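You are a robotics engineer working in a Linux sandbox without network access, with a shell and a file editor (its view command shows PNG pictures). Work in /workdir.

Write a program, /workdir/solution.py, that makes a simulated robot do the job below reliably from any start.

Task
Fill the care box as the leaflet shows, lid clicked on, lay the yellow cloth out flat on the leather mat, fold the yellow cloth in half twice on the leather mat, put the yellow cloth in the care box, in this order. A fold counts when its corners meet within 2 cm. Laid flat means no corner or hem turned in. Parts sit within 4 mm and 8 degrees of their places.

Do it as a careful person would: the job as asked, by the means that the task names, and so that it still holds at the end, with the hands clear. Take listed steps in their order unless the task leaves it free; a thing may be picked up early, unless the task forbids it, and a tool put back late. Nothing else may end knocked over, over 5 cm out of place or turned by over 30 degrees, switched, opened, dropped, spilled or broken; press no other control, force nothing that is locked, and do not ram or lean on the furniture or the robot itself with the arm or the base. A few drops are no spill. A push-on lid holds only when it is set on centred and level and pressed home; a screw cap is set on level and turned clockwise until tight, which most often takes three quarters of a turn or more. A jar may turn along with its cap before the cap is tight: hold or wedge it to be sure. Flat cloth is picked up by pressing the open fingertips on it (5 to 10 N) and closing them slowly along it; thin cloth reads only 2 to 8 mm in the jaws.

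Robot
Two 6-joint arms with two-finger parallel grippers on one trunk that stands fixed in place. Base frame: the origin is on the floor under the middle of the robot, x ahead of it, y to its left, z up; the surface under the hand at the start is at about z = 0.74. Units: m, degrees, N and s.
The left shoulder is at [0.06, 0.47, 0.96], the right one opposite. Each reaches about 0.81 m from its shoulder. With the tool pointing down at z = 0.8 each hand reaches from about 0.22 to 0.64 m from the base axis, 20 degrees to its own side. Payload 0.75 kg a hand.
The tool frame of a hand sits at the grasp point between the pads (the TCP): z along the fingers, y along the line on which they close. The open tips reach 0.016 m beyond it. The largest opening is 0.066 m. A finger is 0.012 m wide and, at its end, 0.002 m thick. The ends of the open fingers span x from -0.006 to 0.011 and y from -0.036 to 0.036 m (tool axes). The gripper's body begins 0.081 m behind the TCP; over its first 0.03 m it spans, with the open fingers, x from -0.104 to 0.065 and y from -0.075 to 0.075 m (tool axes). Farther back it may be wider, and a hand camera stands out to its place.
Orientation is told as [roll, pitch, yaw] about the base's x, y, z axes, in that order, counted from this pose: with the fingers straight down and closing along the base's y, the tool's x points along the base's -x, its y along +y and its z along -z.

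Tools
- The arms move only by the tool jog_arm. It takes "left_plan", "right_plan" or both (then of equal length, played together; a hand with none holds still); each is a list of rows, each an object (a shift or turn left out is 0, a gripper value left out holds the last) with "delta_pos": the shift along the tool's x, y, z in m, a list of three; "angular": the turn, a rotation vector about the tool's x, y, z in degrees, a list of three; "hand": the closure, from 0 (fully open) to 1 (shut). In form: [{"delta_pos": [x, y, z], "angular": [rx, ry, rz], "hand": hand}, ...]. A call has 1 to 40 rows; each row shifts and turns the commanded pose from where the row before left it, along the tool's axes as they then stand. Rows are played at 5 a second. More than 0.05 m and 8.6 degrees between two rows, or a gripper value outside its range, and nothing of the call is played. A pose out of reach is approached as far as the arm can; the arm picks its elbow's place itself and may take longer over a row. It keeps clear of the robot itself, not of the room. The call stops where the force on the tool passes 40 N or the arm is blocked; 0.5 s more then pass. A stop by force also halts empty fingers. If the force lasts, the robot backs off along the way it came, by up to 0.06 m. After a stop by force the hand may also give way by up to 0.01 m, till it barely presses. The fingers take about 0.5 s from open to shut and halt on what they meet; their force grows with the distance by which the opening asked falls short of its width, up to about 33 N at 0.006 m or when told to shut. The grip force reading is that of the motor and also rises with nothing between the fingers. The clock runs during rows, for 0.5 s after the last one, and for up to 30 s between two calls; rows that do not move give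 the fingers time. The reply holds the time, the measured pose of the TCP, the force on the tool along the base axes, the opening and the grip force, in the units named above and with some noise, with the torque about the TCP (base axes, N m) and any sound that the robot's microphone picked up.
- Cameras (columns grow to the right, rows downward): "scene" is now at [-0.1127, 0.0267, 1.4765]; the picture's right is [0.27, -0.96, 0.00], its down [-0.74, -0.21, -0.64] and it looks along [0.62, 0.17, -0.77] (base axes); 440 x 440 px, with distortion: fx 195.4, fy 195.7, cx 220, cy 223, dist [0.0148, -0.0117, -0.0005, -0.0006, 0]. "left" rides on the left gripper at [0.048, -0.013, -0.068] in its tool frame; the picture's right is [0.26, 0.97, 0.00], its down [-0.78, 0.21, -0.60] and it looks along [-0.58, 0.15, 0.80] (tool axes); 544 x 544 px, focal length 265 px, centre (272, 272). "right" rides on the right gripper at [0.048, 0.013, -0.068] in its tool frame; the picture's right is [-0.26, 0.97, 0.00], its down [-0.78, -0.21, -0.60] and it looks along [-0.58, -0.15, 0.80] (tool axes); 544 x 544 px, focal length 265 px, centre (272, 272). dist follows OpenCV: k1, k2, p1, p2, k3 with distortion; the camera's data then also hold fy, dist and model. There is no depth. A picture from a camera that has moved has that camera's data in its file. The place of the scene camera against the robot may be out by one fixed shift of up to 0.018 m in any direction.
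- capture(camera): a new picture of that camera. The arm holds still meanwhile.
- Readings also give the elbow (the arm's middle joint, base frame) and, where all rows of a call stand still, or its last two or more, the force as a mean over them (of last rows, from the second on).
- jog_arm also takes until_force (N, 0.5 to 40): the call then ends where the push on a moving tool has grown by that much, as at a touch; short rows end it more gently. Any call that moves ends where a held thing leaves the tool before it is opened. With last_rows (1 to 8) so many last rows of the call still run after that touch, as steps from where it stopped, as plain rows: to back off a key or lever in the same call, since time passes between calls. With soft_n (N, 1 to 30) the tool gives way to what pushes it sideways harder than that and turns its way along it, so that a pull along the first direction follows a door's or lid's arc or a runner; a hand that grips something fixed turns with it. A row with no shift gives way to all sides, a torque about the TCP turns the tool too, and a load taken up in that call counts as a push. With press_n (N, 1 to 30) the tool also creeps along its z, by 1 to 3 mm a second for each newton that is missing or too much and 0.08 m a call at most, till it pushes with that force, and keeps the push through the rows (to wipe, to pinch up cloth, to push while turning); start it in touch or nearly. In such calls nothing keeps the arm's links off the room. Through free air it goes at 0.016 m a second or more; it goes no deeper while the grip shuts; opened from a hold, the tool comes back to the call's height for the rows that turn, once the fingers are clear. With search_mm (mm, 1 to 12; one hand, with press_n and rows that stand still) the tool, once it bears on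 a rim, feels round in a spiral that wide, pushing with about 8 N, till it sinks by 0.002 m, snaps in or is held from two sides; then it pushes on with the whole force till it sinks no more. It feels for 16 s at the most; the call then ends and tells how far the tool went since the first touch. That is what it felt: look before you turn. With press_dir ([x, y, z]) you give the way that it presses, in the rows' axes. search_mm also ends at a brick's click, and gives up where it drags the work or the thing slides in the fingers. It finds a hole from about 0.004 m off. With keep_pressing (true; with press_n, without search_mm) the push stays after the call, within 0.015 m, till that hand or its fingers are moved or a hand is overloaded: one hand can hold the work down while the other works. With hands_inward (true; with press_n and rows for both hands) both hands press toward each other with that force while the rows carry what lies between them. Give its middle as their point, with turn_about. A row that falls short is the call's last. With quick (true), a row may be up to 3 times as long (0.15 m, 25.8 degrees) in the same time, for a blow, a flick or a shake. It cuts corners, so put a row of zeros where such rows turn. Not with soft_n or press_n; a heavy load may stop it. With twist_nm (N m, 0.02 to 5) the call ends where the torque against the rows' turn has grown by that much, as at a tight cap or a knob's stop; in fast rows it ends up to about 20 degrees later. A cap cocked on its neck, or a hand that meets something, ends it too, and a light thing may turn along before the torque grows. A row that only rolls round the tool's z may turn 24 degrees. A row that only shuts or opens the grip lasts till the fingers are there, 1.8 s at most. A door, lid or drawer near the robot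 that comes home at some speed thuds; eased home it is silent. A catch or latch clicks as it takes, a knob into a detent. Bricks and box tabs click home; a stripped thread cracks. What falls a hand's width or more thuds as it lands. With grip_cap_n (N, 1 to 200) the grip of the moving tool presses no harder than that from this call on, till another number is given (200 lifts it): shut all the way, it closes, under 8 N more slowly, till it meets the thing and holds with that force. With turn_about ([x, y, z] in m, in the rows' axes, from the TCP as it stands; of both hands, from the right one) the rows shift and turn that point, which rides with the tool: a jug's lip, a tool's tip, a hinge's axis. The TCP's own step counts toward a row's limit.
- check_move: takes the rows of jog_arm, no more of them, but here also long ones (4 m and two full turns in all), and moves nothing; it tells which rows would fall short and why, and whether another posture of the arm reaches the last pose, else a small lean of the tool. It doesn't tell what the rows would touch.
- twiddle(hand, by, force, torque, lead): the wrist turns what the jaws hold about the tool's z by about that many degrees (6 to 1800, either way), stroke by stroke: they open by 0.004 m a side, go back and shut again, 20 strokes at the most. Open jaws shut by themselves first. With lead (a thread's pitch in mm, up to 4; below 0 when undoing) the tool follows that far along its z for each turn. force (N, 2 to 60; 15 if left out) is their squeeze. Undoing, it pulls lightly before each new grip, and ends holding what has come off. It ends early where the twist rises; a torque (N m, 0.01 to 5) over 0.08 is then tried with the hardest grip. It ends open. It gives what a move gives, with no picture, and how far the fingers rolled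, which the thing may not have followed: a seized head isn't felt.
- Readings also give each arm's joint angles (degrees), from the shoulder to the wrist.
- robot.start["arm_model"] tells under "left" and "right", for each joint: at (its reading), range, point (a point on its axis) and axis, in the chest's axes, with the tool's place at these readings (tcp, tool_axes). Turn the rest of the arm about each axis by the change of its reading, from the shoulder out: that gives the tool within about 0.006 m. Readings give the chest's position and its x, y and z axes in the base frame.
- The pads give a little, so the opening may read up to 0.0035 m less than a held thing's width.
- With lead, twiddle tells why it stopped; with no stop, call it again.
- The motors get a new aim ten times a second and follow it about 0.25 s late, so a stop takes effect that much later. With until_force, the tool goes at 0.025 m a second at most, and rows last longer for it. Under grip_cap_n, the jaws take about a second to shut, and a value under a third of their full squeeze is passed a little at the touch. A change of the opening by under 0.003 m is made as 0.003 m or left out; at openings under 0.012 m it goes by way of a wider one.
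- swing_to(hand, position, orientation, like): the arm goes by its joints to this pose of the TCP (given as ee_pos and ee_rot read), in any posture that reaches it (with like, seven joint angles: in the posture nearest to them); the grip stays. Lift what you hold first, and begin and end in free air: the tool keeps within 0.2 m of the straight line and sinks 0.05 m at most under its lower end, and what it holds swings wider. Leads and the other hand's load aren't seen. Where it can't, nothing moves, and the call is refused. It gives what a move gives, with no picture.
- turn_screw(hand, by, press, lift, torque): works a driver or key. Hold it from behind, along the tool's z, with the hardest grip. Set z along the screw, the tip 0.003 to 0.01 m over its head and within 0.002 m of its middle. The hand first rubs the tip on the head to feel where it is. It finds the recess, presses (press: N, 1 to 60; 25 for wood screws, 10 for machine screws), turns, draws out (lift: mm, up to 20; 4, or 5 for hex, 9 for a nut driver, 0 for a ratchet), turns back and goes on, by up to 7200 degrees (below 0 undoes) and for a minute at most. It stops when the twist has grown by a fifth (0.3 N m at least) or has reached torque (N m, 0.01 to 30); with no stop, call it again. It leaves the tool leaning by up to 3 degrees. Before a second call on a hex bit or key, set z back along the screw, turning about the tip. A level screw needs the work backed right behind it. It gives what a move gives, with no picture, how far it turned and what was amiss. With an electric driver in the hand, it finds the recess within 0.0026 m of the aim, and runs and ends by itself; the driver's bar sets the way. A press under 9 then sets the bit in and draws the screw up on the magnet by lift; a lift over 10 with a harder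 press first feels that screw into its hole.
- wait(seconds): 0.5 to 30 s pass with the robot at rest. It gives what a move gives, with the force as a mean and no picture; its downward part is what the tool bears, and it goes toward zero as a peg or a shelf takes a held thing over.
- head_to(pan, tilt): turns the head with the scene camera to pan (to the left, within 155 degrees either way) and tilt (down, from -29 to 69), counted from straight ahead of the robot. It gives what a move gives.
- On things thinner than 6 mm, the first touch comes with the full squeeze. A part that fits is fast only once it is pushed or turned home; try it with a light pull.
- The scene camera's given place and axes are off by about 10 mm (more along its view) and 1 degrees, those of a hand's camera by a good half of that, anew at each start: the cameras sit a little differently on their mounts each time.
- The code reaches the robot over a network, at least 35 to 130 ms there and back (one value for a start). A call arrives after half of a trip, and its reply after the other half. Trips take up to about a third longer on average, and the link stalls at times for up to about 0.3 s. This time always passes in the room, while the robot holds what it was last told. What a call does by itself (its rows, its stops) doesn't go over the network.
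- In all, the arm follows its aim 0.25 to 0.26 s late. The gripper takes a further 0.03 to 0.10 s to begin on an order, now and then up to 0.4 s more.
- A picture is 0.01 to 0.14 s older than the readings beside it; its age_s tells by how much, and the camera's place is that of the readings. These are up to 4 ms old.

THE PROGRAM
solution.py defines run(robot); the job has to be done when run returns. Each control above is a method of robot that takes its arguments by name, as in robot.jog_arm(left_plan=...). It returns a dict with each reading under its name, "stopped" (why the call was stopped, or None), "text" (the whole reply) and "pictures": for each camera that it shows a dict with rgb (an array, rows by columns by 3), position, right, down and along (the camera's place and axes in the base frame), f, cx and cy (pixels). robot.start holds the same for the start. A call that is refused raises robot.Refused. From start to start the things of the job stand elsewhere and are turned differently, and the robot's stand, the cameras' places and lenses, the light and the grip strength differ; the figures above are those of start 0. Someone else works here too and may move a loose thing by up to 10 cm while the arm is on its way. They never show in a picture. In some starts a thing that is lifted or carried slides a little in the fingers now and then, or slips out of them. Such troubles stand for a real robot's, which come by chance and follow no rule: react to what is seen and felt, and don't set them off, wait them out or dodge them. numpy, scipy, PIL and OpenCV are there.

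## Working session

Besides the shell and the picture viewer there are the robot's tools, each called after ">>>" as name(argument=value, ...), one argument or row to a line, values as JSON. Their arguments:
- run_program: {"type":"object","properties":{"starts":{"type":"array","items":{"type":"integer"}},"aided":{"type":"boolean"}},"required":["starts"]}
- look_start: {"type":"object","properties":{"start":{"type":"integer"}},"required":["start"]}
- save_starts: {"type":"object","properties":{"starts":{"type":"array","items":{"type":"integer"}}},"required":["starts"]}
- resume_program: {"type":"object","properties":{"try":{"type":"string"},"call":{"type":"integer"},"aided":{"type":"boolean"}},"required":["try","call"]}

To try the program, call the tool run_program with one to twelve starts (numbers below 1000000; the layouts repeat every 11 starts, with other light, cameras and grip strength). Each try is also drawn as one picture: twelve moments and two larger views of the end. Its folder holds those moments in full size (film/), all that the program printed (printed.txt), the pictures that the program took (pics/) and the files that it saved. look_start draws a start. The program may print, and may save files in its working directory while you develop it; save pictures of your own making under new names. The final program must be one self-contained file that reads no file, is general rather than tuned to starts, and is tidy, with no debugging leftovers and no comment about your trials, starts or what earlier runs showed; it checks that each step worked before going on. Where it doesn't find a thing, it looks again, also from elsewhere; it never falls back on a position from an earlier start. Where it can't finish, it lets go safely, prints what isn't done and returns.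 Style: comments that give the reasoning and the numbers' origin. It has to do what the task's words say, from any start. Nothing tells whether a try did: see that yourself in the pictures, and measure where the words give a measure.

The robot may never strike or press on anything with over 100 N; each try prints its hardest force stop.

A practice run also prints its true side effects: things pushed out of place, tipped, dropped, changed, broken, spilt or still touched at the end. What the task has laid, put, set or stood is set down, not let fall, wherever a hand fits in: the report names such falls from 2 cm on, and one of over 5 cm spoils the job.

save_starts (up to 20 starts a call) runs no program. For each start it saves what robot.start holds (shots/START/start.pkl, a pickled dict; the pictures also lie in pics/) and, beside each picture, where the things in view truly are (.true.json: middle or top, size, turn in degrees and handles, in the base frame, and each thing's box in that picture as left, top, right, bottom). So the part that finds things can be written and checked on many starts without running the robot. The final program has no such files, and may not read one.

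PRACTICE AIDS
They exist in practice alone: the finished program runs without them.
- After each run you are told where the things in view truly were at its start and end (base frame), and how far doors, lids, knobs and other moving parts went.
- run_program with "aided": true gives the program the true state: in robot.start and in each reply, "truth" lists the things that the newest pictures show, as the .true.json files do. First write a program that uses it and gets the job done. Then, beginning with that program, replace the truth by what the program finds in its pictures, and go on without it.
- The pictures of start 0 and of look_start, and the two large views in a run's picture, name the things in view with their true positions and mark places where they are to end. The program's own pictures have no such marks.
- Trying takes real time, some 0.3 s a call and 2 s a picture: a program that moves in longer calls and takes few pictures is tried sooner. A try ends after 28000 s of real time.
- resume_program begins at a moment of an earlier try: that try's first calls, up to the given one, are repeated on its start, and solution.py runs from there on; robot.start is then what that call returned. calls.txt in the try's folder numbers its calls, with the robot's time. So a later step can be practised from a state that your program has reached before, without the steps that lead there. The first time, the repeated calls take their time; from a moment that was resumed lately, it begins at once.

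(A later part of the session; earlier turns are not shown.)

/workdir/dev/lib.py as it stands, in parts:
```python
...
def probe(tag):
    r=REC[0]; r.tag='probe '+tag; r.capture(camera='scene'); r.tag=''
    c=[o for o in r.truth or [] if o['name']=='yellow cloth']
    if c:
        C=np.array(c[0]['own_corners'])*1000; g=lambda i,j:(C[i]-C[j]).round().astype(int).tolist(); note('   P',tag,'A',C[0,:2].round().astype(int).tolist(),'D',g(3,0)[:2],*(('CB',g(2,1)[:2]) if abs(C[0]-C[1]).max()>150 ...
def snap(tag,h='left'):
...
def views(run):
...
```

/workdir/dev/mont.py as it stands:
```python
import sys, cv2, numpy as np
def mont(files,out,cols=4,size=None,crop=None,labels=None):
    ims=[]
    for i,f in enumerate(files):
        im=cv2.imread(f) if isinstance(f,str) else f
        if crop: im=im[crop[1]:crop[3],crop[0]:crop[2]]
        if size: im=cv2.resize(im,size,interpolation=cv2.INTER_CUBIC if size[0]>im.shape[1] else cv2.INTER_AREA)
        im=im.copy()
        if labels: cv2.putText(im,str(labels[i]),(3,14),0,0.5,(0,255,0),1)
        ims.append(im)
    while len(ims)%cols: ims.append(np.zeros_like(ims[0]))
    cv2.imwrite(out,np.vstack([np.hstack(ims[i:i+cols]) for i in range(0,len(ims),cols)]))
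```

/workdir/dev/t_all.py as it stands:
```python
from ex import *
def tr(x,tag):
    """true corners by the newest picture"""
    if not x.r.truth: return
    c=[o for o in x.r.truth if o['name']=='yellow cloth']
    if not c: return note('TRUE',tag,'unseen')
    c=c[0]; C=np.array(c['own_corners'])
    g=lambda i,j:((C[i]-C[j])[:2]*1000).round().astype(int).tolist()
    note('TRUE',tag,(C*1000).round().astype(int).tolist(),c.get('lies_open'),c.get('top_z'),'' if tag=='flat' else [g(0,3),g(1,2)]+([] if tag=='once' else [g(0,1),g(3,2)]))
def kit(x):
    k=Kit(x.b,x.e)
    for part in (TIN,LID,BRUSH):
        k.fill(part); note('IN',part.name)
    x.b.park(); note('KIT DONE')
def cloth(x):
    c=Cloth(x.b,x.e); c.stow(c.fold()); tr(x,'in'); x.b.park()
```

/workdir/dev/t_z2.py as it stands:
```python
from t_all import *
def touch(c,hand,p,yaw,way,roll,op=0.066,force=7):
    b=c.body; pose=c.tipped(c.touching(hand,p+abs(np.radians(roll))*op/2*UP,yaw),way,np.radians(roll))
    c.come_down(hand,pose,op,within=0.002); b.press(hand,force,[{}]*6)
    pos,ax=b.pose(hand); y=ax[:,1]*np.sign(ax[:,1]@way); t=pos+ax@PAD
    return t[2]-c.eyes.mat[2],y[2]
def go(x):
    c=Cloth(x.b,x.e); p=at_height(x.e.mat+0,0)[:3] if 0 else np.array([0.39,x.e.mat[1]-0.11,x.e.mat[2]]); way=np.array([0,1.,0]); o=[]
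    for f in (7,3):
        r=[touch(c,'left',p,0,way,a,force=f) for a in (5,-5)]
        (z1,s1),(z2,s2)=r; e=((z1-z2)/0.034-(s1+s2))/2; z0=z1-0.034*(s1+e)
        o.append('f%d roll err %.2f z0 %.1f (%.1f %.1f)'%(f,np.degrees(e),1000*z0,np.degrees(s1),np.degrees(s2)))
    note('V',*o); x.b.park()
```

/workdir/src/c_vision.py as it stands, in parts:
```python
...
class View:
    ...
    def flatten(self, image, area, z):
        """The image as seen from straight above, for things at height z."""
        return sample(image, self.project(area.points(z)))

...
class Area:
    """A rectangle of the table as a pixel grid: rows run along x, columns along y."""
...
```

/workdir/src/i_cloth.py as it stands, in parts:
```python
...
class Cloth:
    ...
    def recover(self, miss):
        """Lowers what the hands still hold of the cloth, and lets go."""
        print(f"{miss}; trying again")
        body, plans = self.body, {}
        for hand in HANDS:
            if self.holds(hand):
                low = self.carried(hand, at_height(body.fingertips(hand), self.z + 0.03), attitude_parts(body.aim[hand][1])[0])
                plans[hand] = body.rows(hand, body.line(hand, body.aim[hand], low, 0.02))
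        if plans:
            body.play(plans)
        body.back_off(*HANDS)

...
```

View /workdir/dev/m.png

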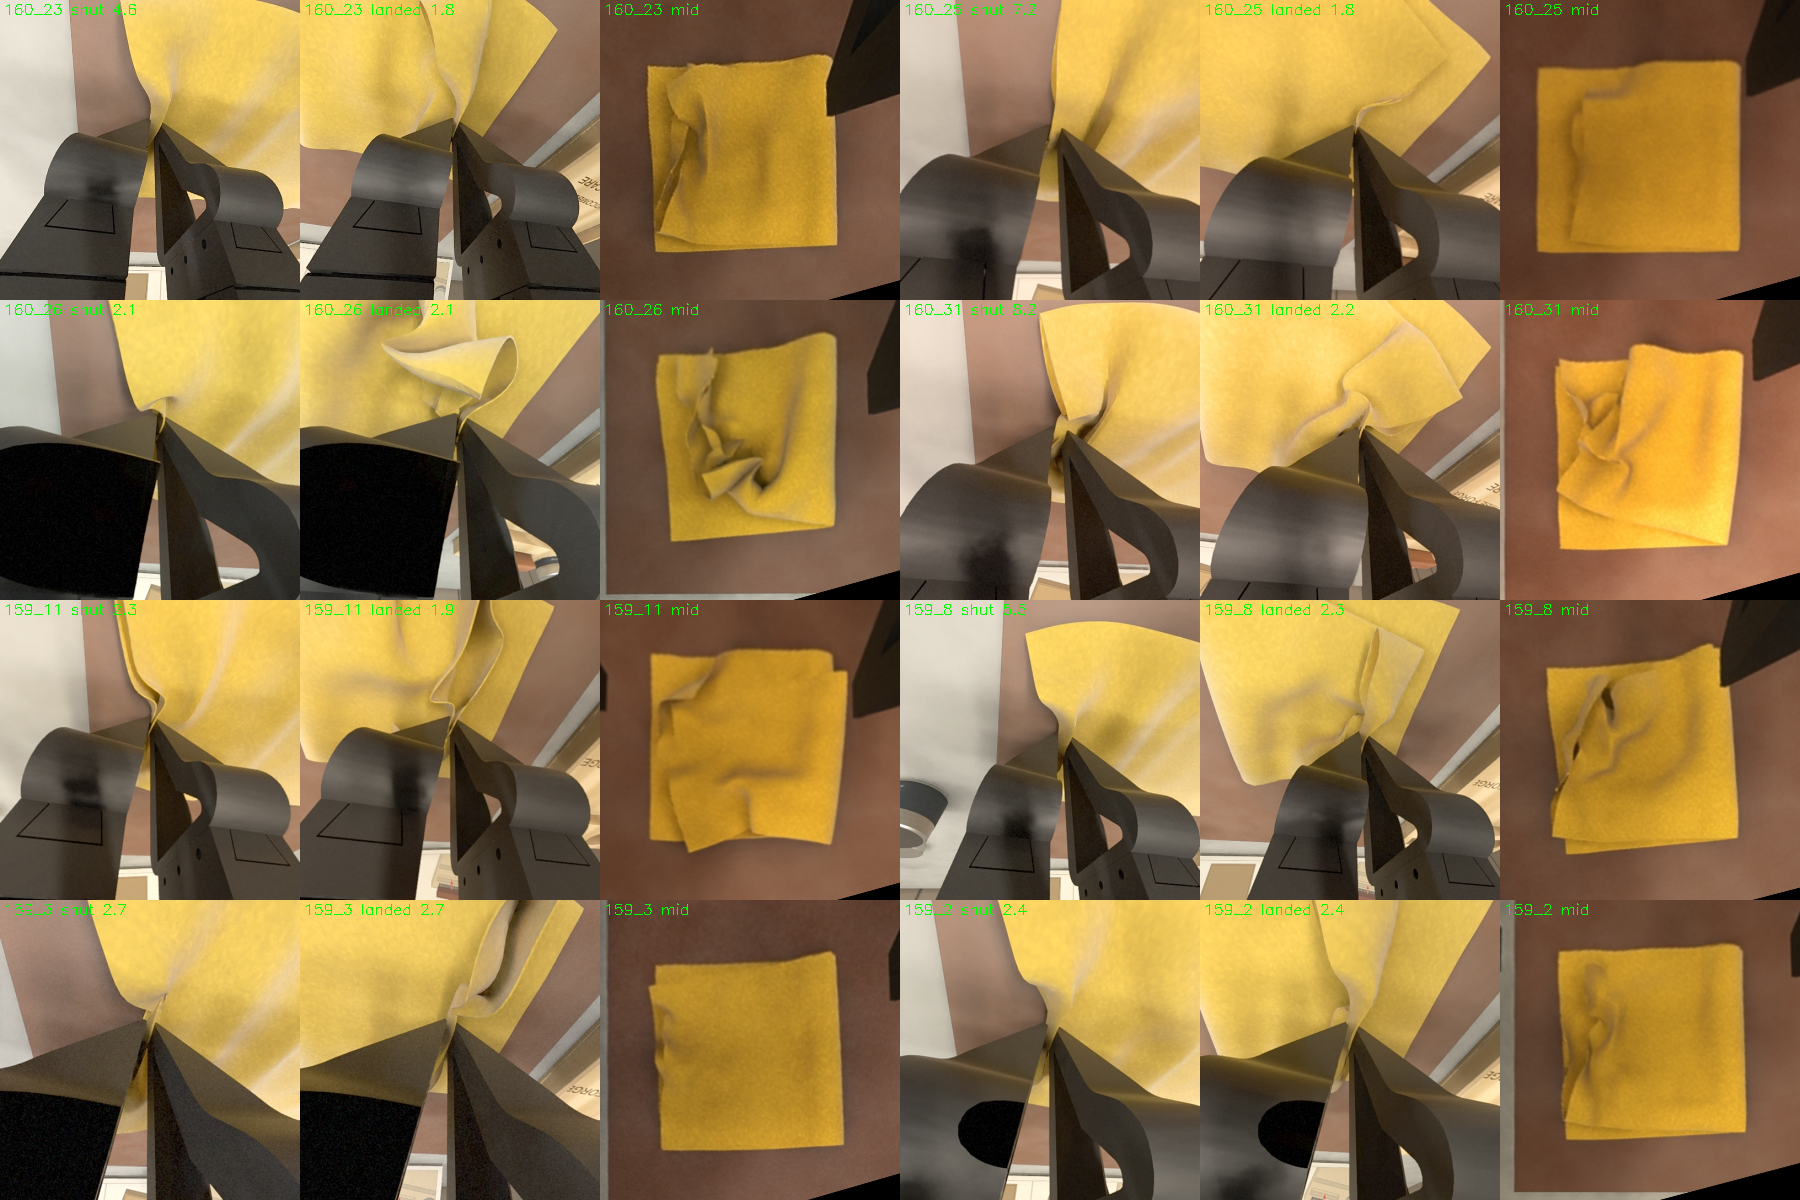

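```bash
cd /workdir; cat dev/t_z1.py; for d in runs/161_*; do echo "== ${d#runs/}"; sed -n '/ once /,$p' $d/notes.txt | grep -v 'hidden\|EDGE\|laid\|twice' | cut -c1-110 | sed 's/, /,/g; s/  */ /g' | head -16 | tr '\n' '|' | cut -c1-700; echo; done
```

```text
from t_all import *
def wf(b): return '%.1f/%.0f'%(1000*b.width('left'),b.state['left_finger_force'])
def plough2(c,edge,inward,grip,scoop,step=0.0035,op=0.05):
    b=c.body
    pose=c.touching("left", at_height(edge, c.z + step / 2) + (op / 2 - 0.005) * inward, wrap(bearing(inward) + 90, 180))
    c.seat("left", c.tipped(pose, inward, step / op), op, 0.0013, 7)
    pos,axes=b.aim['left']; ts=np.linspace(0,1,8)[1:]; ws=op+ts*(grip-op)
    poses=[c.tipped((pos+0.6*(op-w)*inward,axes),inward,scoop*(min(step/max(w,1e-3),0.2)-step/op)) for w in ws]
    rows=b.rows('left',poses)
    for row,w in zip(rows,ws): row['hand']=float(1-w/MAX_OPEN)
    if b.press('left',7,rows+[{}],grip_cap_n=200): b.press('left',7,[{'hand':float(1-grip/MAX_OPEN)},{},{}])
    return pose[1]
def stroke(c,pinner,pin,hand,start,end,pinned=False,lift=True,lean=12):
    b=c.body; way=unit(at_height(end-start,0))
    def pose(h,p,least): 
        yaw=b.arms[h].outward(p)
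        return c.touching(h,p,yaw,least) if h=='right' else at_tips(p,attitude(wrap(bearing(way),180) if pinner=='right' and 0 else bearing(way) if h==hand else 90,least,bearing(-way if h==hand else way)))
    if not pinned:
        b.travel(hand,*raised(pose(hand,end,lean),0.08))
        c.come_down(pinner,pose(pinner,pin,25),0.012,within=0.003); b.press(pinner,10,[{}]*4)
    c.come_down(hand,pose(hand,start,lean),0.03,within=0.002)
    c.rub(hand,2,pose(hand,end,lean)); b.shift(hand,0.04*UP,step=0.015)
    if lift: b.shift(pinner,0.04*UP,step=0.015); b.set_opening(HANDS,MAX_OPEN)
def trial(x,c,sheet,grip,scoop,last):
    b=c.body; left,ahead=sheet.left,sheet.ahead
    edge=sheet.edge(sheet.corners[1]-0.07*ahead,-left)
    axes=plough2(c,edge,left,grip,scoop); w0=wf(b); probe('shut'); snap('shut')
    start=b.fingertips('left'); end=sheet.edge(sheet.corners[2]-0.067*ahead,left); goal=end-0.042*left+0.016*UP
    def on_arc(t,lean):
        tips = start + (goal - start) * (1 - np.cos(np.pi * t)) / 2 + 0.08 * np.sin(np.pi * t) * UP
        turned = rot(-np.radians(lean) * ahead) @ axes
        return {"left": (tips - TIP * turned[:, 2], turned)}
    c.carry(*(on_arc(t, np.interp(t, [0, 0.45, 0.6], [0, 45, 0])) for t in np.linspace(0.05, 1, 20)), step=0.015)
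    pos, turned = on_arc(1, 0)["left"]
    if last: c.carry({"left": (pos, about_z(12) @ turned)}); b.settle("left", within=0.002, tries=2)
    probe('landed'); snap('landed'); note('TR',grip,scoop,w0,wf(b))
    if not last:
        c.carry(*(on_arc(t,0) for t in np.linspace(0.95,0.05,14)),step=0.02)
        pos,_=on_arc(0,0)['left']; c.carry({'left':(pos+0.002*UP-0.005*left,axes)},step=0.01)
        b.set_opening(['left'],0.012,1,grip_cap_n=200); b.press('left',7,[{}]*3)
        pos,axes=b.aim['left']; ws=np.linspace(0.012,0.05,6)[1:]
        rows=b.rows('left',[(pos-0.5*(w-0.012)*left,axes) for w in ws])
        for row,w in zip(rows,ws): row['hand']=float(1-w/MAX_OPEN)
        b.press('left',5,rows+[{}]); c.give_up_grip('left'); probe('back')
        sheet=c.look(c.middle,0.34,0.001); tell('once',sheet)
        if sheet.share>0.35:
            edge=sheet.edge(sheet.corners[1]-0.065*sheet.ahead,-sheet.left); L=sheet.left
            stroke(c,'left',edge+0.21*L+0.002*UP,'right',edge+0.075*L,edge-0.003*L); probe('stroked')
            sheet=c.look(c.middle,0.34,0.001); tell('once',sheet)
        return sheet
    shift, along, turn = c.moved_end(end, sheet.edge(end - 0.006 * left, -ahead), left)
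    goal = goal + shift * left + (along + np.radians(turn) * 0.042) * ahead
    left, ahead, axes = (about_z(turn) @ way for way in (left, ahead, axes))
    c.carry(on_arc(1, 0), on_arc(1, 49), step=0.01); note('LEANT',wf(b))
    c.unhand("left", left)
    sheet = c.look(sheet.centre + 0.07 * left, 0.28, 0.004); probe("mid"); tell("laid", sheet)
    pin=at_height(sheet.corners[0]+0.02*unit(sheet.ahead+sheet.left),c.z+0.004)
    if norm((pin-b.arms['right'].shoulder)[:2])>FARTHEST+0.003: sheet=c.smooth(sheet); probe('end'); return
    for k,(a,r) in enumerate(((65,0.145),(45,0.19),(86,0.135))):
        way=heading(sheet.yaw+a)
        stroke(c,'right',pin,'left',pin+(r-0.08+0.025*(r<0.15))*way,pin+r*way,pinned=k>0,lift=k==2,lean=12 if k==1 else 25); probe('s%d'%k)
    sheet=c.look(sheet.centre,0.28,0.004); tell('twice',sheet); probe('end')
V=[(0.003,0),(0.0042,1),(0.0042,0),(0.003,1)]
def go(x):
    c=Cloth(x.b,x.e); i=[0,1,2,3,5,6,8,9,10,11,12,16].index(START)
    Kit(x.b,x.e).place_box()
    c.draw_out=None
    Cloth.is_flat=lambda self,s: s.share>0.88
    s=c.lay_out()
    Sheet.is_rectangle=lambda *a:True
    try: s=c.fold_once(s)
    except Miss as m: note(m); s=c.look(c.middle,0.34,0.001)
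    for k in range(3):
        if not 0.42<s.share<0.56: break
        s=trial(x,c,s,*V[(i+k)%4],k==2)
== 161_start0
169 once 0.490 [141,292,146,290] [328,321] [84,107,97,97] [387,182] 0 TRUE 0.51 z752 [1,2]|170 P once A [461,326] D [-1,1] CB [2,0] 752|175 pinch left [ 1.5 -1. -0.4] 4 0|177 P shut A [461,326] D [-1,1] CB [2,0] 764|179 STOP 179 in row 5 (left hand): the held thing left the tool|180 STOP 180 in row 7 (left hand): the held thing left the tool|180 Traceback (most recent call last):| File "/workdir/dev/ex.py",line 66,in run| try: go(x)| ~~^^^| File "/workdir/dev/t_z1.py",line 75,in go| s=trial(x,c,s,*V[(i+k)%4],k==2)| File "/workdir/dev/t_z1.py",line 33,in trial| c.carry(*(on_arc(t,np.interp(t,[0,0.45,0.6],[0,45,0])) for t in np.linspace(0.05,1,20)),step=0.0| ~~~~~~~^^^^^^^^^^^^^^^^^^^^^^^^^^^^

== 161_start1
153 once 0.485 [141,292,148,285] [326,319] [91,105,96,95] [392,186] 0 TRUE 0.49 z754 [2,7]|154 P once A [465,325] D [-7,2] CB [1,-2] 754|168 pinch left [-1.2 1. -1.1] 4 1|169 STOP 169 in row 8 (left hand): the held thing left the tool|171 P shut A [466,327] D [-6,2] CB [0,4] 759|174 P landed A [467,328] D [-7,2] B [-14,-36,15] C [18,-211,-5] 779|175 TR 0.0042 1 4.4/0 4.6/0|183 P back A [466,327] D [-6,3] B [-31,-18,14] C [20,-209,-5] 775|189 once 0.335 [169,213,149,158] [214,269] [121,113,100,100] [398,233] 6 TRUE 0.34 z775 [7,33]|

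== 161_start10
169 once 0.480 [140,294,148,282] [325,318] [90,100,95,96] [394,181] 2 TRUE 0.49 z755 [4,4]|170 P once A [457,330] D [-4,1] CB [3,-2] 755|177 pinch left [-0.1 -0.3 -1.5] 4 0|179 P shut A [457,330] D [-4,1] CB [0,-4] 764|182 P landed A [458,329] D [-3,1] B [-10,-72,7] C [-4,-76,-1] 765|183 TR 0.003 0 4.2/7 4.5/6|191 P back A [458,331] D [-4,1] CB [2,-2] 760|197 once 0.469 [131,289,147,280] [315,317] [111,97,92,98] [397,187] 5 TRUE 0.48 z760 [3,4]|213 P stroked A [460,313] D [-3,4] CB [0,-1] 752|220 once 0.477 [139,290,145,291] [321,325] [107,99,98,99] [394,171] 2 TRUE 0.49 z752 [1,5]|226 pinch left [-2. 0.9 -1.4] 4 0|227 STOP 227 in row 8 (left hand): the held thing left the tool|229 P shut A 

== 161_start11
168 once 0.491 [139,291,147,301] [329,329] [88,106,103,85] [385,178] 0 TRUE 0.51 z755 [2,7]|169 P once A [461,319] D [-6,4] CB [2,1] 755|174 pinch left [-0.1 0.6 -0.7] 4 0|176 P shut A [461,320] D [-6,3] CB [4,9] 759|179 P landed A [462,320] D [-7,4] B [-14,-40,25] C [26,-181,-2] 782|180 TR 0.0042 1 3.4/0 3.8/0|183 STOP 183 in row 1 (left hand): the force on the tool passed its limit at 40 N (the readings|185 STOP 185 in row 3 (left hand): the force on the tool passed its limit at 40 N (the readings|188 P back A [460,322] D [-7,3] B [-47,-21,18] C [32,-199,-2] 772|194 once 0.353 [169,231,148,164] [216,283] [129,117,103,90] [392,222] 2 TRUE 0.36 z772 [8,47]|209 SHORT [('right',[391.0,167.0,76

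== 161_start12

== 161_start16
160 once 0.479 [137,293,145,288] [325,321] [87,109,98,84] [400,185] 1 TRUE 0.49 z762 [3,6]|161 P once A [462,328] D [-6,-1] CB [-3,-1] 762|168 pinch left [ 1.4 -1. 0.2] 4 0|170 P shut A [464,333] D [-6,0] CB [-5,1] 763|172 STOP 172 in row 7 (left hand): the held thing left the tool|174 P landed A [464,333] D [-6,0] B [-44,-45,-1] C [-10,-34,16] 772|175 TR 0.003 1 8.5/9 2.6/1|183 P back A [463,333] D [-5,0] CB [46,-63] 765|189 once 0.482 [135,291,147,284] [320,320] [94,107,100,93] [399,193] 2 TRUE 0.49 z765 [5,78]|207 P stroked A [467,317] D [-4,2] CB [56,-49] 758|214 once 0.480 [135,287,147,293] [321,324] [100,105,100,95] [395,181] -1 TRUE 0.49 z758 [4,74]|220 pinch left [-1.2 0. 0.4] 4 0|22

== 161_start2
153 once 0.491 [142,294,148,287] [327,322] [95,102,93,97] [395,181] 0 TRUE 0.5 z754 [3,4]|154 P once A [457,330] D [-4,0] CB [1,-3] 754|167 pinch left [-1.2 1.3 0.2] 4 1|169 P shut A [457,330] D [-4,0] CB [-1,-3] 764|171 STOP 171 in row 21 (left hand): the held thing left the tool|173 P landed A [457,330] D [-4,0] B [-9,-75,4] C [-10,-78,1] 780|174 TR 0.0042 0 4.5/3 4.3/2|182 P back A [457,330] D [-4,0] CB [-1,-3] 757|188 once 0.479 [132,289,148,287] [320,320] [111,98,94,100] [396,186] 2 TRUE 0.49 z757 [3,4]|205 P stroked A [464,311] D [-4,4] CB [-1,0] 754|212 once 0.480 [137,285,148,297] [321,326] [104,99,101,98] [393,174] -2 TRUE 0.5 z754 [1,6]|226 pinch left [-1.7 1.2 -0. ] 4 1|228 P shut

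== 161_start3
145 once 0.489 [132,290,146,291] [316,327] [124,116,98,85] [387,180] 0 TRUE 0.5 z762 [5,11]|146 P once A [462,321] D [-5,-1] CB [-10,-4] 762|153 pinch left [ 2.6 -1.1 1.1] 4 0|155 P shut A [463,322] D [-6,-1] CB [-11,2] 763|157 STOP 157 in row 3 (left hand): the held thing left the tool|159 P landed A [463,322] D [-6,-1] B [-62,-50,0] C [29,-202,-1] 776|160 TR 0.003 1 5.3/9 3.0/0|165 STOP 165 in row 4 (left hand): the force on the tool passed its limit at 40 N (the readings|168 P back A [463,322] D [-6,-1] CB [114,-8] 787|174 once 0.387 [133,208,147,253] [264,274] [112,108,99,90] [391,212] 8 TRUE 0.41 z787 [6,114]|188 SHORT [('right',[404.0,151.0,760.0],[423.0,100.0,761.0])]|189 SHORT [('rig

== 161_start5
153 once 0.484 [137,295,146,288] [326,322] [92,103,95,94] [394,186] 0 TRUE 0.5 z756 [3,7]|154 P once A [463,328] D [-7,-2] CB [0,-3] 756|160 pinch left [-0.5 0.4 0.3] 4 0|162 P shut A [464,329] D [-7,-2] CB [-8,-2] 763|165 P landed A [465,330] D [-6,-1] B [-17,-66,27] C [-21,-56,14] 776|166 TR 0.003 0 3.2/1 3.2/2|174 P back A [465,323] D [-6,-2] CB [-5,49] 759|180 once 0.466 [127,282,147,289] [317,316] [97,94,95,96] [393,191] 0 TRUE 0.49 z759 [6,49]|196 P stroked A [466,311] D [-4,-5] CB [-11,46] 759|203 once 0.468 [130,281,146,291] [316,318] [105,97,96,97] [391,181] -1 TRUE 0.48 z759 [6,47]|209 pinch left [ 0.2 -0.7 0.3] 4 0|211 P shut A [466,311] D [-4,-5] CB [-3,43] 762|213 STOP 213 in ro

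== 161_start6
149 once 0.498 [138,294,148,297] [330,327] [90,110,94,90] [386,179] 1 TRUE 0.5 z757 [4,4]|150 P once A [457,325] D [-3,-3] CB [-3,-2] 757|155 pinch left [-0.3 0.2 -0.7] 4 0|157 P shut A [458,326] D [-4,-3] CB [-4,0] 767|159 STOP 159 in row 6 (left hand): the held thing left the tool|161 P landed A [458,326] D [-4,-3] CB [-1,-1] 756|162 TR 0.0042 1 6.5/15 4.1/0|170 P back A [457,326] D [-3,-2] CB [-4,-3] 756|176 once 0.498 [141,293,147,295] [329,325] [90,105,94,102] [386,181] 1 TRUE 0.5 z756 [4,5]|193 P stroked A [468,303] D [-4,1] CB [-1,-1] 750|200 once 0.482 [140,282,148,298] [318,329] [94,102,99,93] [383,173] -4 TRUE 0.49 z750 [1,4]|220 pinch left [ 1.8 -1.2 -0.9] 4 2|222 P shut A [467,30

== 161_start8
154 once 0.489 [144,292,144,289] [327,321] [91,105,101,93] [386,218] 0 TRUE 0.5 z754 [1,8]|155 P once A [457,360] D [-8,0] CB [1,0] 754|162 pinch left [0.2 0.1 0. ] 4 0|164 P shut A [457,360] D [-8,0] CB [-10,-3] 759|167 P landed A [458,361] D [-8,0] B [-8,-44,27] C [-33,-53,33] 780|168 TR 0.0042 0 4.3/1 4.3/1|170 STOP 170 in row 2 (left hand): the force on the tool passed its limit at 40 N (the readings|177 P back A [456,362] D [-8,0] B [-5,-5,9] C [-7,-81,6] 774|183 once 0.255 [148,148,146,147] [205,211] [100,101,100,92] [385,292] 2 TRUE 0.26 z774 [6,7]|

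== 161_start9
172 once 0.491 [140,292,148,297] [331,325] [81,102,95,96] [389,174] 3 TRUE 0.51 z755 [3,6]|173 P once A [453,322] D [-6,0] CB [3,-1] 755|180 pinch left [0.5 0.9 0.5] 4 0|182 P shut A [452,323] D [-6,0] CB [4,3] 763|185 P landed A [453,323] D [-6,0] B [-16,-78,3] C [48,-164,-4] 778|186 TR 0.003 1 2.4/2 2.4/1|194 P back A [448,317] D [-5,0] CB [81,62] 772|200 once 0.409 [122,225,148,251] [273,273] [103,144,95,98] [399,189] 15 TRUE 0.42 z772 [5,102]|217 P stroked A [453,298] D [-5,8] CB [74,54] 771|224 once 0.414 [102,249,141,264] [277,289] [113,167,109,98] [400,177] 12 TRUE 0.42 z771 [9,92]|
```

```bash
cd /workdir; cat dev/t_z3.py; cat dev/q4.py; python3 dev/q4.py 2>&1 | tail -50
```

```text
from t_all import *
from t_z2 import touch
def vtouch(c):
    p=np.array([0.385,c.eyes.mat[1]-0.115,c.eyes.mat[2]]); way=np.array([0,1.,0])
    (z1,s1),(z2,s2)=[touch(c,'left',p,0,way,a) for a in (5,-5)]
    e=((z1-z2)/0.034-(s1+s2))/2; z0=z1-0.034*(s1+e); c.body.shift('left',0.04*UP,step=0.015)
    note('V e %.2f z0 %.1f'%(np.degrees(e),1000*z0)); return e,z0
def undo(c,left):
    b=c.body
    b.set_opening(['left'],0.012,1,grip_cap_n=200); b.press('left',5,[{}]*2)
    pos,axes=b.aim['left']; ws=np.linspace(0.012,0.05,6)[1:]
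    rows=b.rows('left',[(pos-0.5*(w-0.012)*left,axes) for w in ws])
    for row,w in zip(rows,ws): row['hand']=float(1-w/MAX_OPEN)
    b.press('left',5,rows+[{}]); c.give_up_grip('left')
ST=[0.0015,0.0029,0.0022,0.0036]
def go(x):
    c=Cloth(x.b,x.e); i=[0,1,5,9,12,16,22,23,25,26,29,31].index(START); b=x.b
    Kit(x.b,x.e).place_box()
    e,z0=vtouch(c)
    c.draw_out=None
    Cloth.is_flat=lambda self,s: s.share>0.88
    s=c.lay_out()
    Sheet.is_rectangle=lambda *a:True
    try: s=c.fold_once(s)
    except Miss as m: note(m); s=c.look(c.middle,0.34,0.001)
    def plough(edge,inward,step,op=0.05):
        pose = c.touching("left", at_height(edge, c.z + step / 2+z0) + (op / 2 - 0.005) * inward, wrap(bearing(inward) + 90, 180))
        c.seat("left", c.tipped(pose, inward, step / op-e), op, 0.0013, 7)
        pos,ax=b.pose('left'); y=ax[:,1]*np.sign(ax[:,1]@inward); t=(pos+ax@PAD)[2]-x.e.mat[2]-z0
        c.gather("left", op, 0.0, 0.6 * op * inward, 7, 200)
        note('TR %.1f'%(1000*step),'true %.1f outer %.1f inner %.1f'%(1000*op*(y[2]+e),1000*(t-0.026*(y[2]+e)),1000*(t+0.026*(y[2]+e))),'w %.1f'%(1000*b.width('left')))
        return c.holds('left')
    order=[[1,0,3,2],[2,3,0,1],[0,2,3,1],[3,1,0,2]][i%4]
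    for k in order[:3]:
        if not 0.42<s.share<0.56: return
        plough(s.edge(s.corners[1]-0.07*s.ahead,-s.left),s.left,ST[k]); snap('try'); undo(c,s.left); probe('back')
        s=c.look(c.middle,0.34,0.001); tell('once',s)
    c.plough=lambda edge,inward,step,op: plough(edge,inward,ST[order[3]]+step-0.0035)
    c.fold_twice(s)
import sys; sys.path.insert(0,'/workdir/dev')
from lib import *
import re
R=sys.argv[1]; ims=[];lab=[];N=230
for st in sys.argv[2].split(','):
    n=f'{R}_start{st}'; d,V=views(n); tags=[p['tag'] for p in d['pics']]
    tr=[l.split()[2:] for l in open(f'/workdir/runs/{n}/notes.txt') if ' TR ' in l]
    idx=[i for i,t in enumerate(tags) if t in('snap try','snap shut')]; row=[]
    for i,t in zip(idx,tr):
        p=d['pics'][i]; v=V(i); arms,_=setup(d); a=arms['left']; a.offsets=d['cal']['off']['left']
        pos,ax=a.true_pose(*rd(p['state'],'left')); c=v.project(np.array([pos+TIP*ax[:,2]]))[0].astype(int); s=int(0.33*p['f'])
        im=p['rgb'][max(c[1]-int(1.6*s),0):c[1]+int(0.4*s),c[0]-s:c[0]+s][...,::-1].astype(np.float32)/255
        g=im[...,1]; m=np.percentile(g,85); im=(np.clip(im/m*0.85,0,1)**1.8*255).astype(np.uint8)
        row.append((float(t[0]),cv2.resize(im,(N,N),interpolation=cv2.INTER_CUBIC),f'{st} #{len(row)} s{t[0]} w%.1f'%(1000*p['state']['left_width'])))
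    row.sort(key=lambda r:r[0]); row+=[(0,np.zeros((N,N,3),np.uint8),'')]*(4-len(row))
    ims+=[r[1] for r in row[:4]]; lab+=[r[2] for r in row[:4]]
mont(ims,'/workdir/dev/m.png',cols=8,size=(N,N),labels=lab)
Traceback (most recent call last):
  File "/workdir/dev/q4.py", line 4, in <module>
    R=sys.argv[1]; ims=[];lab=[];N=230
      ~~~~~~~~^^^
IndexError: list index out of range
```

```bash
cd /workdir; for d in runs/163_*; do echo "${d#runs/}: $(grep -E ' TR |P back|P once' $d/notes.txt | sed 's/.*P once.*CB/O/; s/.*P back.*CB/b/; s/.*TR/|TR/; s/true/t/; s/outer/o/; s/inner/i/; s/, /,/g' | tr '\n' ' ')"; done; echo; for d in runs/159_* runs/160_* runs/165_*; do echo "${d#runs/}: $(grep -B4 -m1 'P shut' $d/notes.txt | grep -E 'pinch left|width|STOP' | tail -3| cut -d' ' -f2- | sed 's/  */ /g; s/(left hand).*//' | tr '\n' ' ') $(grep -m1 'P mid' $d/notes.txt | sed 's/.*\] B/B/')"; done
```

```text
163_start0: 
163_start1: O [4,-2] 755 |TR 2.2 t 2.7 o -0.0 i 2.8 w 7.6 b [1,-2] 757 |TR 3.6 t 3.7 o -0.0 i 3.8 w 7.2 b [0,-3] 769 |TR 1.5 t 1.6 o 1.6 i 3.3 w 6.8 b [6,-2] 770 |TR 2.9 t 3.2 o -0.2 i 3.2 w 2.2 
163_start12: O [2,0] 755 |TR 2.9 t 3.2 o -0.1 i 3.2 w 2.2 b [-5,2] 762 |TR 1.5 t 1.9 o -0.2 i 1.8 w 6.7 b [-9,4] 767 |TR 3.6 t 3.7 o -0.1 i 3.7 w 2.5 b [-6,2] 772 |TR 2.2 t 2.7 o 0.1 i 2.9 w 6.7 
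163_start16: O [1,0] 756 |TR 2.2 t 2.5 o -0.4 i 2.2 w 7.8 b [0,-1] 755 |TR 3.6 t 3.8 o 1.4 i 5.3 w 1.9 b [6,-1] 759 |TR 1.5 t 1.8 o -0.2 i 1.8 w 4.4 b [-10,-1] 760 |TR 2.9 t 3.0 o -0.5 i 2.6 w 2.2 
163_start22: O [25,5] 760 |TR 1.5 t 1.8 o -0.2 i 1.7 w 6.8 b [22,2] 760 |TR 2.2 t 2.6 o -0.2 i 2.6 w 6.6 b [19,0] 762 |TR 3.6 t 3.5 o 0.8 i 4.4 w 3.5 b [19,-3] 765 |TR 2.9 t 3.1 o 0.8 i 4.0 w 2.6 
163_start23: O [-10,-5] 757 |TR 3.6 t 3.8 o 0.1 i 4.1 w 2.7 b [-23,1] 761 |TR 2.9 t 3.2 o 0.0 i 3.3 w 4.0 b [-20,1] 762 |TR 1.5 t 1.9 o 0.2 i 2.1 w 4.8 b [-20,1] 769 |TR 2.2 t 2.0 o 1.8 i 3.9 w 4.2 
163_start25: O [-2,-4] 758 |TR 2.9 t 3.3 o 0.4 i 3.8 w 2.1 b [-2,-4] 759 |TR 1.5 t 2.1 o 0.3 i 2.5 w 3.9 b [-5,-3] 766 |TR 3.6 t 3.8 o 0.4 i 4.4 w 4.8 b [-6,-3] 766 |TR 2.2 t 2.6 o 0.0 i 2.8 w 4.8 
163_start26: 
163_start29: O [-1,-1] 757 |TR 1.5 t 2.4 o 0.1 i 2.6 w 7.2 b [-9,-2] 756 |TR 2.2 t 2.1 o 1.7 i 3.8 w 6.7 b [-4,0] 763 |TR 3.6 t 3.8 o 0.2 i 4.1 w 7.7 b [2,1] 772 |TR 2.9 t 2.7 o 1.8 i 4.6 w 2.4 
163_start31: O [1,-6] 756 |TR 3.6 t 3.9 o 0.2 i 4.3 w 1.8 b [2,-10] 757 |TR 2.9 t 3.6 o 0.0 i 3.8 w 2.0 b [-3,-7] 761 |TR 1.5 t 0.3 o 1.1 i 1.4 w 3.0 b [-6,-7] 761 |TR 2.2 t -0.6 o 12.6 i 11.9 w 4.2 
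163_start5: O [2,0] 755 |TR 1.5 t 2.1 o -0.2 i 2.0 w 4.7 b [1,0] 757 |TR 2.2 t 2.2 o 1.1 i 3.4 w 5.8 b [-4,-3] 761 |TR 3.6 t 3.3 o 1.4 i 4.8 w 2.5 b [8,-2] 773 |TR 2.9 t 3.2 o 0.1 i 3.4 w 2.9 
163_start9: O [-4,-3] 758 |TR 3.6 t 4.1 o -0.0 i 4.3 w 2.0 b [-4,-3] 762 |TR 2.9 t 3.4 o 0.1 i 3.7 w 2.0 b [-6,-3] 769 |TR 1.5 t 1.7 o 0.2 i 1.9 w 8.2 b [-10,-3] 765 |TR 2.2 t 1.1 o 0.3 i 1.4 w 8.2 

159_start0:  pinch left [-2.4 2.5 -0.1] 4 2  width 0.003  B [17, -9, 1] C [13, -11, 2] 762
159_start1:  
159_start10:  pinch left [ 0.3 -3. -1.8] 4 2  width 0.0032  B [-1, -4, 1] C [-9, -17, 6] 758
159_start11:  pinch left [-1.7 0.3 -0.7] 4 0  width 0.0023  B [-49, -43, 38] C [-45, -21, 15] 785
159_start12:  pinch left [ 1.7 -1.3 -1.5] 4 0  width 0.003  B [1, -6, 11] C [-3, -10, 16] 760
159_start16:  pinch left [0.1 1.2 0.6] 4 0  width 0.0019  B [0, -3, 0] C [-17, -12, 1] 765
159_start2:  pinch left [-0.2 0.7 0.2] 4 0  width 0.0024  B [2, -1, 3] C [-20, -31, 29] 773
159_start3:  pinch left [0.2 0.3 0.9] 4 0  width 0.0027  B [-18, 4, 4] C [-21, 2, 4] 765
159_start5:  pinch left [ 1.8 -1.3 0.2] 4 0  width 0.0022  B [-4, 8, 5] C [-24, -41, 27] 771
159_start6:  pinch left [-0.1 -0.1 -0.7] 4 0  width 0.0023  B [0, -2, 5] C [-7, -25, 22] 768
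159_start8:  pinch left [ 1.8 -0.7 -0.1] 4 2  width 0.0055  B [-22, -58, 30] C [-15, -42, 0] 781
159_start9:  pinch left [1.7 1.2 0.4] 4 1  width 0.002  B [-13, 12, 1] C [-38, -12, 17] 771
160_start22:  pinch left [ 0.7 -1. -1.4] 4 0  width 0.0055  B [-5, -3, 3] C [-5, -7, 3] 757
160_start23:  pinch left [ 0.6 -0.2 -0.5] 4 0  width 0.0046  B [-15, -50, 12] C [-19, -17, 8] 768
160_start24:  
160_start25:  pinch left [ 0.4 -0.3 3.2] 4 0  width 0.0072  B [-57, -51, 1] C [-9, -40, 2] 760
160_start26:  pinch left [-0.9 -0.1 -0. ] 4 0  width 0.0021  B [-22, -56, 38] C [-9, -50, 29] 786
160_start27:  
160_start28:  pinch left [-0.5 -0.7 -1.2] 4 0  width 0.0061  B [2, -1, 11] C [5, -26, 5] 765
160_start29:  pinch left [-1.3 -0.4 0.2] 4 2  width 0.0017  762    P mid A [478, 179] D [-92, 86] CB [-1, -3] 774
160_start30:  
160_start31:  pinch left [ 0.1 -0. 0.6] 4 0  width 0.0082  B [0, -8, 14] C [-5, -58, 2] 775
160_start32:  
160_start33:  pinch left [ 1.3 -0. -0.9] 4 1  width 0.0057  B [7, -5, -1] C [6, -10, -1] 759
165_start16:  pinch left [0.7 0.3 0.3] 4 0  width 0.0022  B [-21, 10, 9] C [-27, -19, 4] 769
165_start2:  pinch left [-1.2 0.1 0.7] 4 2  width 0.009  B [-25, 16, 19] C [-10, -9, 4] 773
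165_start23:  pinch left [-0. 1.1 -0.6] 4 1  width 0.0026  B [-16, 11, 2] C [-17, -10, 6] 774
165_start24:  
165_start25:  pinch left [-0.8 1. 3.1] 4 2  width 0.0081  B [-26, 8, 5] C [-29, -81, 2] 764
165_start26:  pinch left [ 1.9 -0.9 -0.5] 4 0  width 0.0028  B [-9, -5, 4] C [-6, -23, 1] 763
165_start27:  pinch left [0.8 0. 0.3] 4 2  width 0.0053  B [-15, 6, 10] C [-13, -24, 32] 777
165_start29:  pinch left [-2.7 0.7 -0. ] 4 1  width 0.0024  B [-16, 14, 4] C [-7, -62, 12] 774
165_start31:  pinch left [ 0.1 -0. 0.4] 4 0  width 0.0022  B [-17, 3, 2] C [-31, -29, 27] 779
165_start32:  pinch left [-1.3 1.2 -1. ] 4 1  width 0.0023  B [-6, 3, 11] C [-21, -71, 6] 778
165_start5:  pinch left [ 0.2 -0.3 0.3] 4 0  width 0.0022  B [-15, 9, 4] C [-11, -24, 1] 767
165_start9:  pinch left [-0.6 -0.7 0.6] 4 0  width 0.002  B [-13, 0, 1] C [-15, -17, 10] 764
```

```bash
cd /workdir; cat dev/t_z4.py | tail -32; for d in runs/164_*; do echo "${d#runs/}: $(grep -E 'trailed|again|lying|^[0-9]+ (flat|taut|rough)|time up|Trouble' $d/notes.txt | sed 's/\[.*\] \(0\.[0-9]*\) \(heap\|crumpled\)/\1/; s/\(flat\|taut\) \(0\.[0-9]*\).*/\1 \2/; s/; trying again//; s/  */ /g' | tr '\n' '|')"; done
```

```text
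    probe('down')
    c.let_go(['left'],0.04,0.0)
    s=c.look(end-0.065*drag,0.3,0.004); tell('hung '+mode,s); probe('end'); return s
A=[1,5,9,16,23,25,29,31]; B=[0,12,22,26]
def go(x):
    c=Cloth(x.b,x.e); b=x.b; play=b.play
    def timed(*a,**k):
        if b.state['time']>590: raise Done
        return play(*a,**k)
    b.play=timed
    try:
        Kit(x.b,x.e).place_box()
        if START in B:
            s=c.rough_look(); t=c.corners('right',s.centre); c.take('left',min(t,key=lambda p:p[0])) if START!=22 else c.take_tip('left',at_height([0.36,-0.02],c.z),heading(90))
            y=attitude_parts(b.aim['left'][1])[0]; c.bring('left',(b.fingertips('left')+0.15*UP,y),([0.35,0.15,1.12],y),([0.35,0.12+0.02*B.index(START),0.78],y)); c.let_go(['left'],0.03,0.0); c.shape='crumpled'
            s=c.lay_out(); note('FLAT',b.state['time'])
        else:
            flat=Cloth.is_flat; Cloth.is_flat=lambda self,s: s.share>0.88
            s=c.lay_out(); Cloth.is_flat=flat
        rect=Sheet.is_rectangle; Sheet.is_rectangle=lambda *a:True
        try: s=c.fold_once(s)
        except Miss as m: c.recover(m); s=c.look(c.middle,0.34,0.001)
        Sheet.is_rectangle=rect
        if 0.42<s.share<0.56:
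            i=(A+B).index(START); pl=c.plough; c.plough=lambda e,n,step,op: pl(e,n,step-0.0013*(i%2),op)
            c.smooth=lambda s:s; c.is_packet=lambda s:True
            s=c.fold_twice(s); c.plough=pl
            for k,mode in zip((0,3,3),[('full','shake','half'),('shake','full','half'),('full','full','shake'),('half','full','shake')][i//2%4]):
                try: s=hang(c,s,k,mode)
                except Miss as m: c.recover(m); s=c.look(c.middle,0.34,0.004)
        note('RESET',b.state['time']); c.lay_out(); note('FLAT',b.state['time'])
    except Done: note('time up')
164_start0: 
164_start1: 29 rough 0.22|67 lying 0.64|93 flat 0.964|114 taut 0.974|264 rough 0.27|279 trailed 287|297 trailed 313|316 trailed 359|350 lying 0.3|360 flat 0.470|362 rough 0.5|374 time up|
164_start12: 
164_start16: 28 rough 0.22|65 lying 0.67|89 flat 0.965|110 taut 0.957|262 rough 0.21|276 trailed 286|294 trailed 327|312 trailed 294|328 the cloth slipped|336 rough 0.33|350 trailed 324|371 time up|
164_start22: 54 rough 0.19|79 trailed 237|98 trailed 332|132 lying 0.42|159 flat 0.942|181 taut 0.943|332 rough 0.26|353 trailed 235|357 time up|
164_start23: 32 rough 0.21|69 lying 0.66|98 flat 0.966|121 taut 0.953|266 rough 0.29|280 trailed 272|298 trailed 155|316 trailed 250|333 the cloth slipped|342 rough 0.23|363 trailed 238|364 time up|
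164_start25: 29 rough 0.21|65 lying 0.66|90 flat 0.973|111 taut 0.980|265 rough 0.29|304 trailed 301|322 trailed 321|340 trailed 296|357 the cloth slipped|365 rough 0.21|366 time up|
164_start26: 
164_start29: 29 rough 0.21|64 lying 0.64|87 flat 0.963|107 taut 0.962|278 rough 0.24|292 trailed 255|310 trailed 292|325 trailed 314|341 the cloth slipped|349 rough 0.35|363 trailed 258|364 time up|
164_start31: 27 rough 0.21|62 lying 0.63|87 flat 0.967|109 taut 0.953|263 rough 0.25|283 trailed 262|301 trailed 330|319 trailed 328|341 the cloth slipped|349 rough 0.34|370 trailed 335|375 time up|
164_start5: 31 rough 0.21|69 lying 0.64|95 flat 0.966|116 taut 0.977|290 rough 0.22|304 trailed 259|339 trailed 300|366 time up|
164_start9: 28 rough 0.21|65 lying 0.68|90 flat 0.964|112 taut 0.976|265 rough 0.25|279 trailed 281|297 trailed 314|313 trailed 316|329 the cloth slipped|337 rough 0.23|351 trailed 134|356 time up|
```

```bash
cd /workdir; cat > dev/q7.py <<'E'
import sys; sys.path.insert(0,'/workdir/dev')
from lib import *
ims=[];lab=[]
def add(n,i,d,V,t):
    v=V(i); A=Area((0.2,-0.12),(0.62,0.42),0.002)
    ims.append(np.clip(v.flatten(v.rgb,A,0.745),0,255).astype(np.uint8)[::-1,::-1,::-1].copy()); lab.append(n.replace('start','')+' '+t)
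    c=[o for o in d['pics'][i]['truth'] or [] if o['name']=='yellow cloth']
    if c:
        C=np.array(c[0]['own_corners']); print(n,t,(C*1000).round().astype(int).tolist())
        for k,p in enumerate(C):
            cv2.putText(ims[-1],'ABCD'[k],(int((0.42-p[1])/0.002)-4,int((0.62-p[0])/0.002)+4),0,0.45,(255,0,0),1)
for n in '160_start24 160_start27 160_start32'.split():
    d,V=views(n); tags=[p['tag'] for p in d['pics']]
    idx=[i for i,t in enumerate(tags) if 'spread' in t and 'rough' in t]; add(n,idx[1],d,V,'lying')
    j=[i for i,t in enumerate(tags) if 'rough' in t and i>idx[1]][0]; add(n,j,d,V,'after')
for n in '164_start1 164_start9 164_start16 164_start25 164_start29 164_start31'.split():
    d,V=views(n); tags=[p['tag'] for p in d['pics']]
    for i in [i for i,t in enumerate(tags) if t=='probe trail'][:3]: add(n,i,d,V,'trail')
mont(ims,'/workdir/dev/m.png',cols=6,size=(297,231),labels=lab)
E
python3 dev/q7.py | head -7
```

```text
160_start24 lying [[232, 27, 748], [242, 321, 750], [338, 152, 743], [236, 25, 747]]
160_start24 after [[379, 43, 762], [398, 323, 744], [343, 149, 743], [390, 30, 759]]
160_start27 lying [[237, 24, 754], [241, 312, 753], [242, 313, 753], [235, 27, 743]]
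160_start27 after [[390, 23, 745], [399, 312, 745], [409, 314, 745], [391, 22, 745]]
160_start32 lying [[238, 28, 777], [242, 312, 754], [241, 322, 757], [335, 176, 743]]
160_start32 after [[399, 25, 754], [432, 311, 744], [418, 327, 746], [333, 177, 743]]
164_start1 trail [[374, 26, 745], [395, 237, 743], [415, 278, 746], [281, 80, 755]]
```

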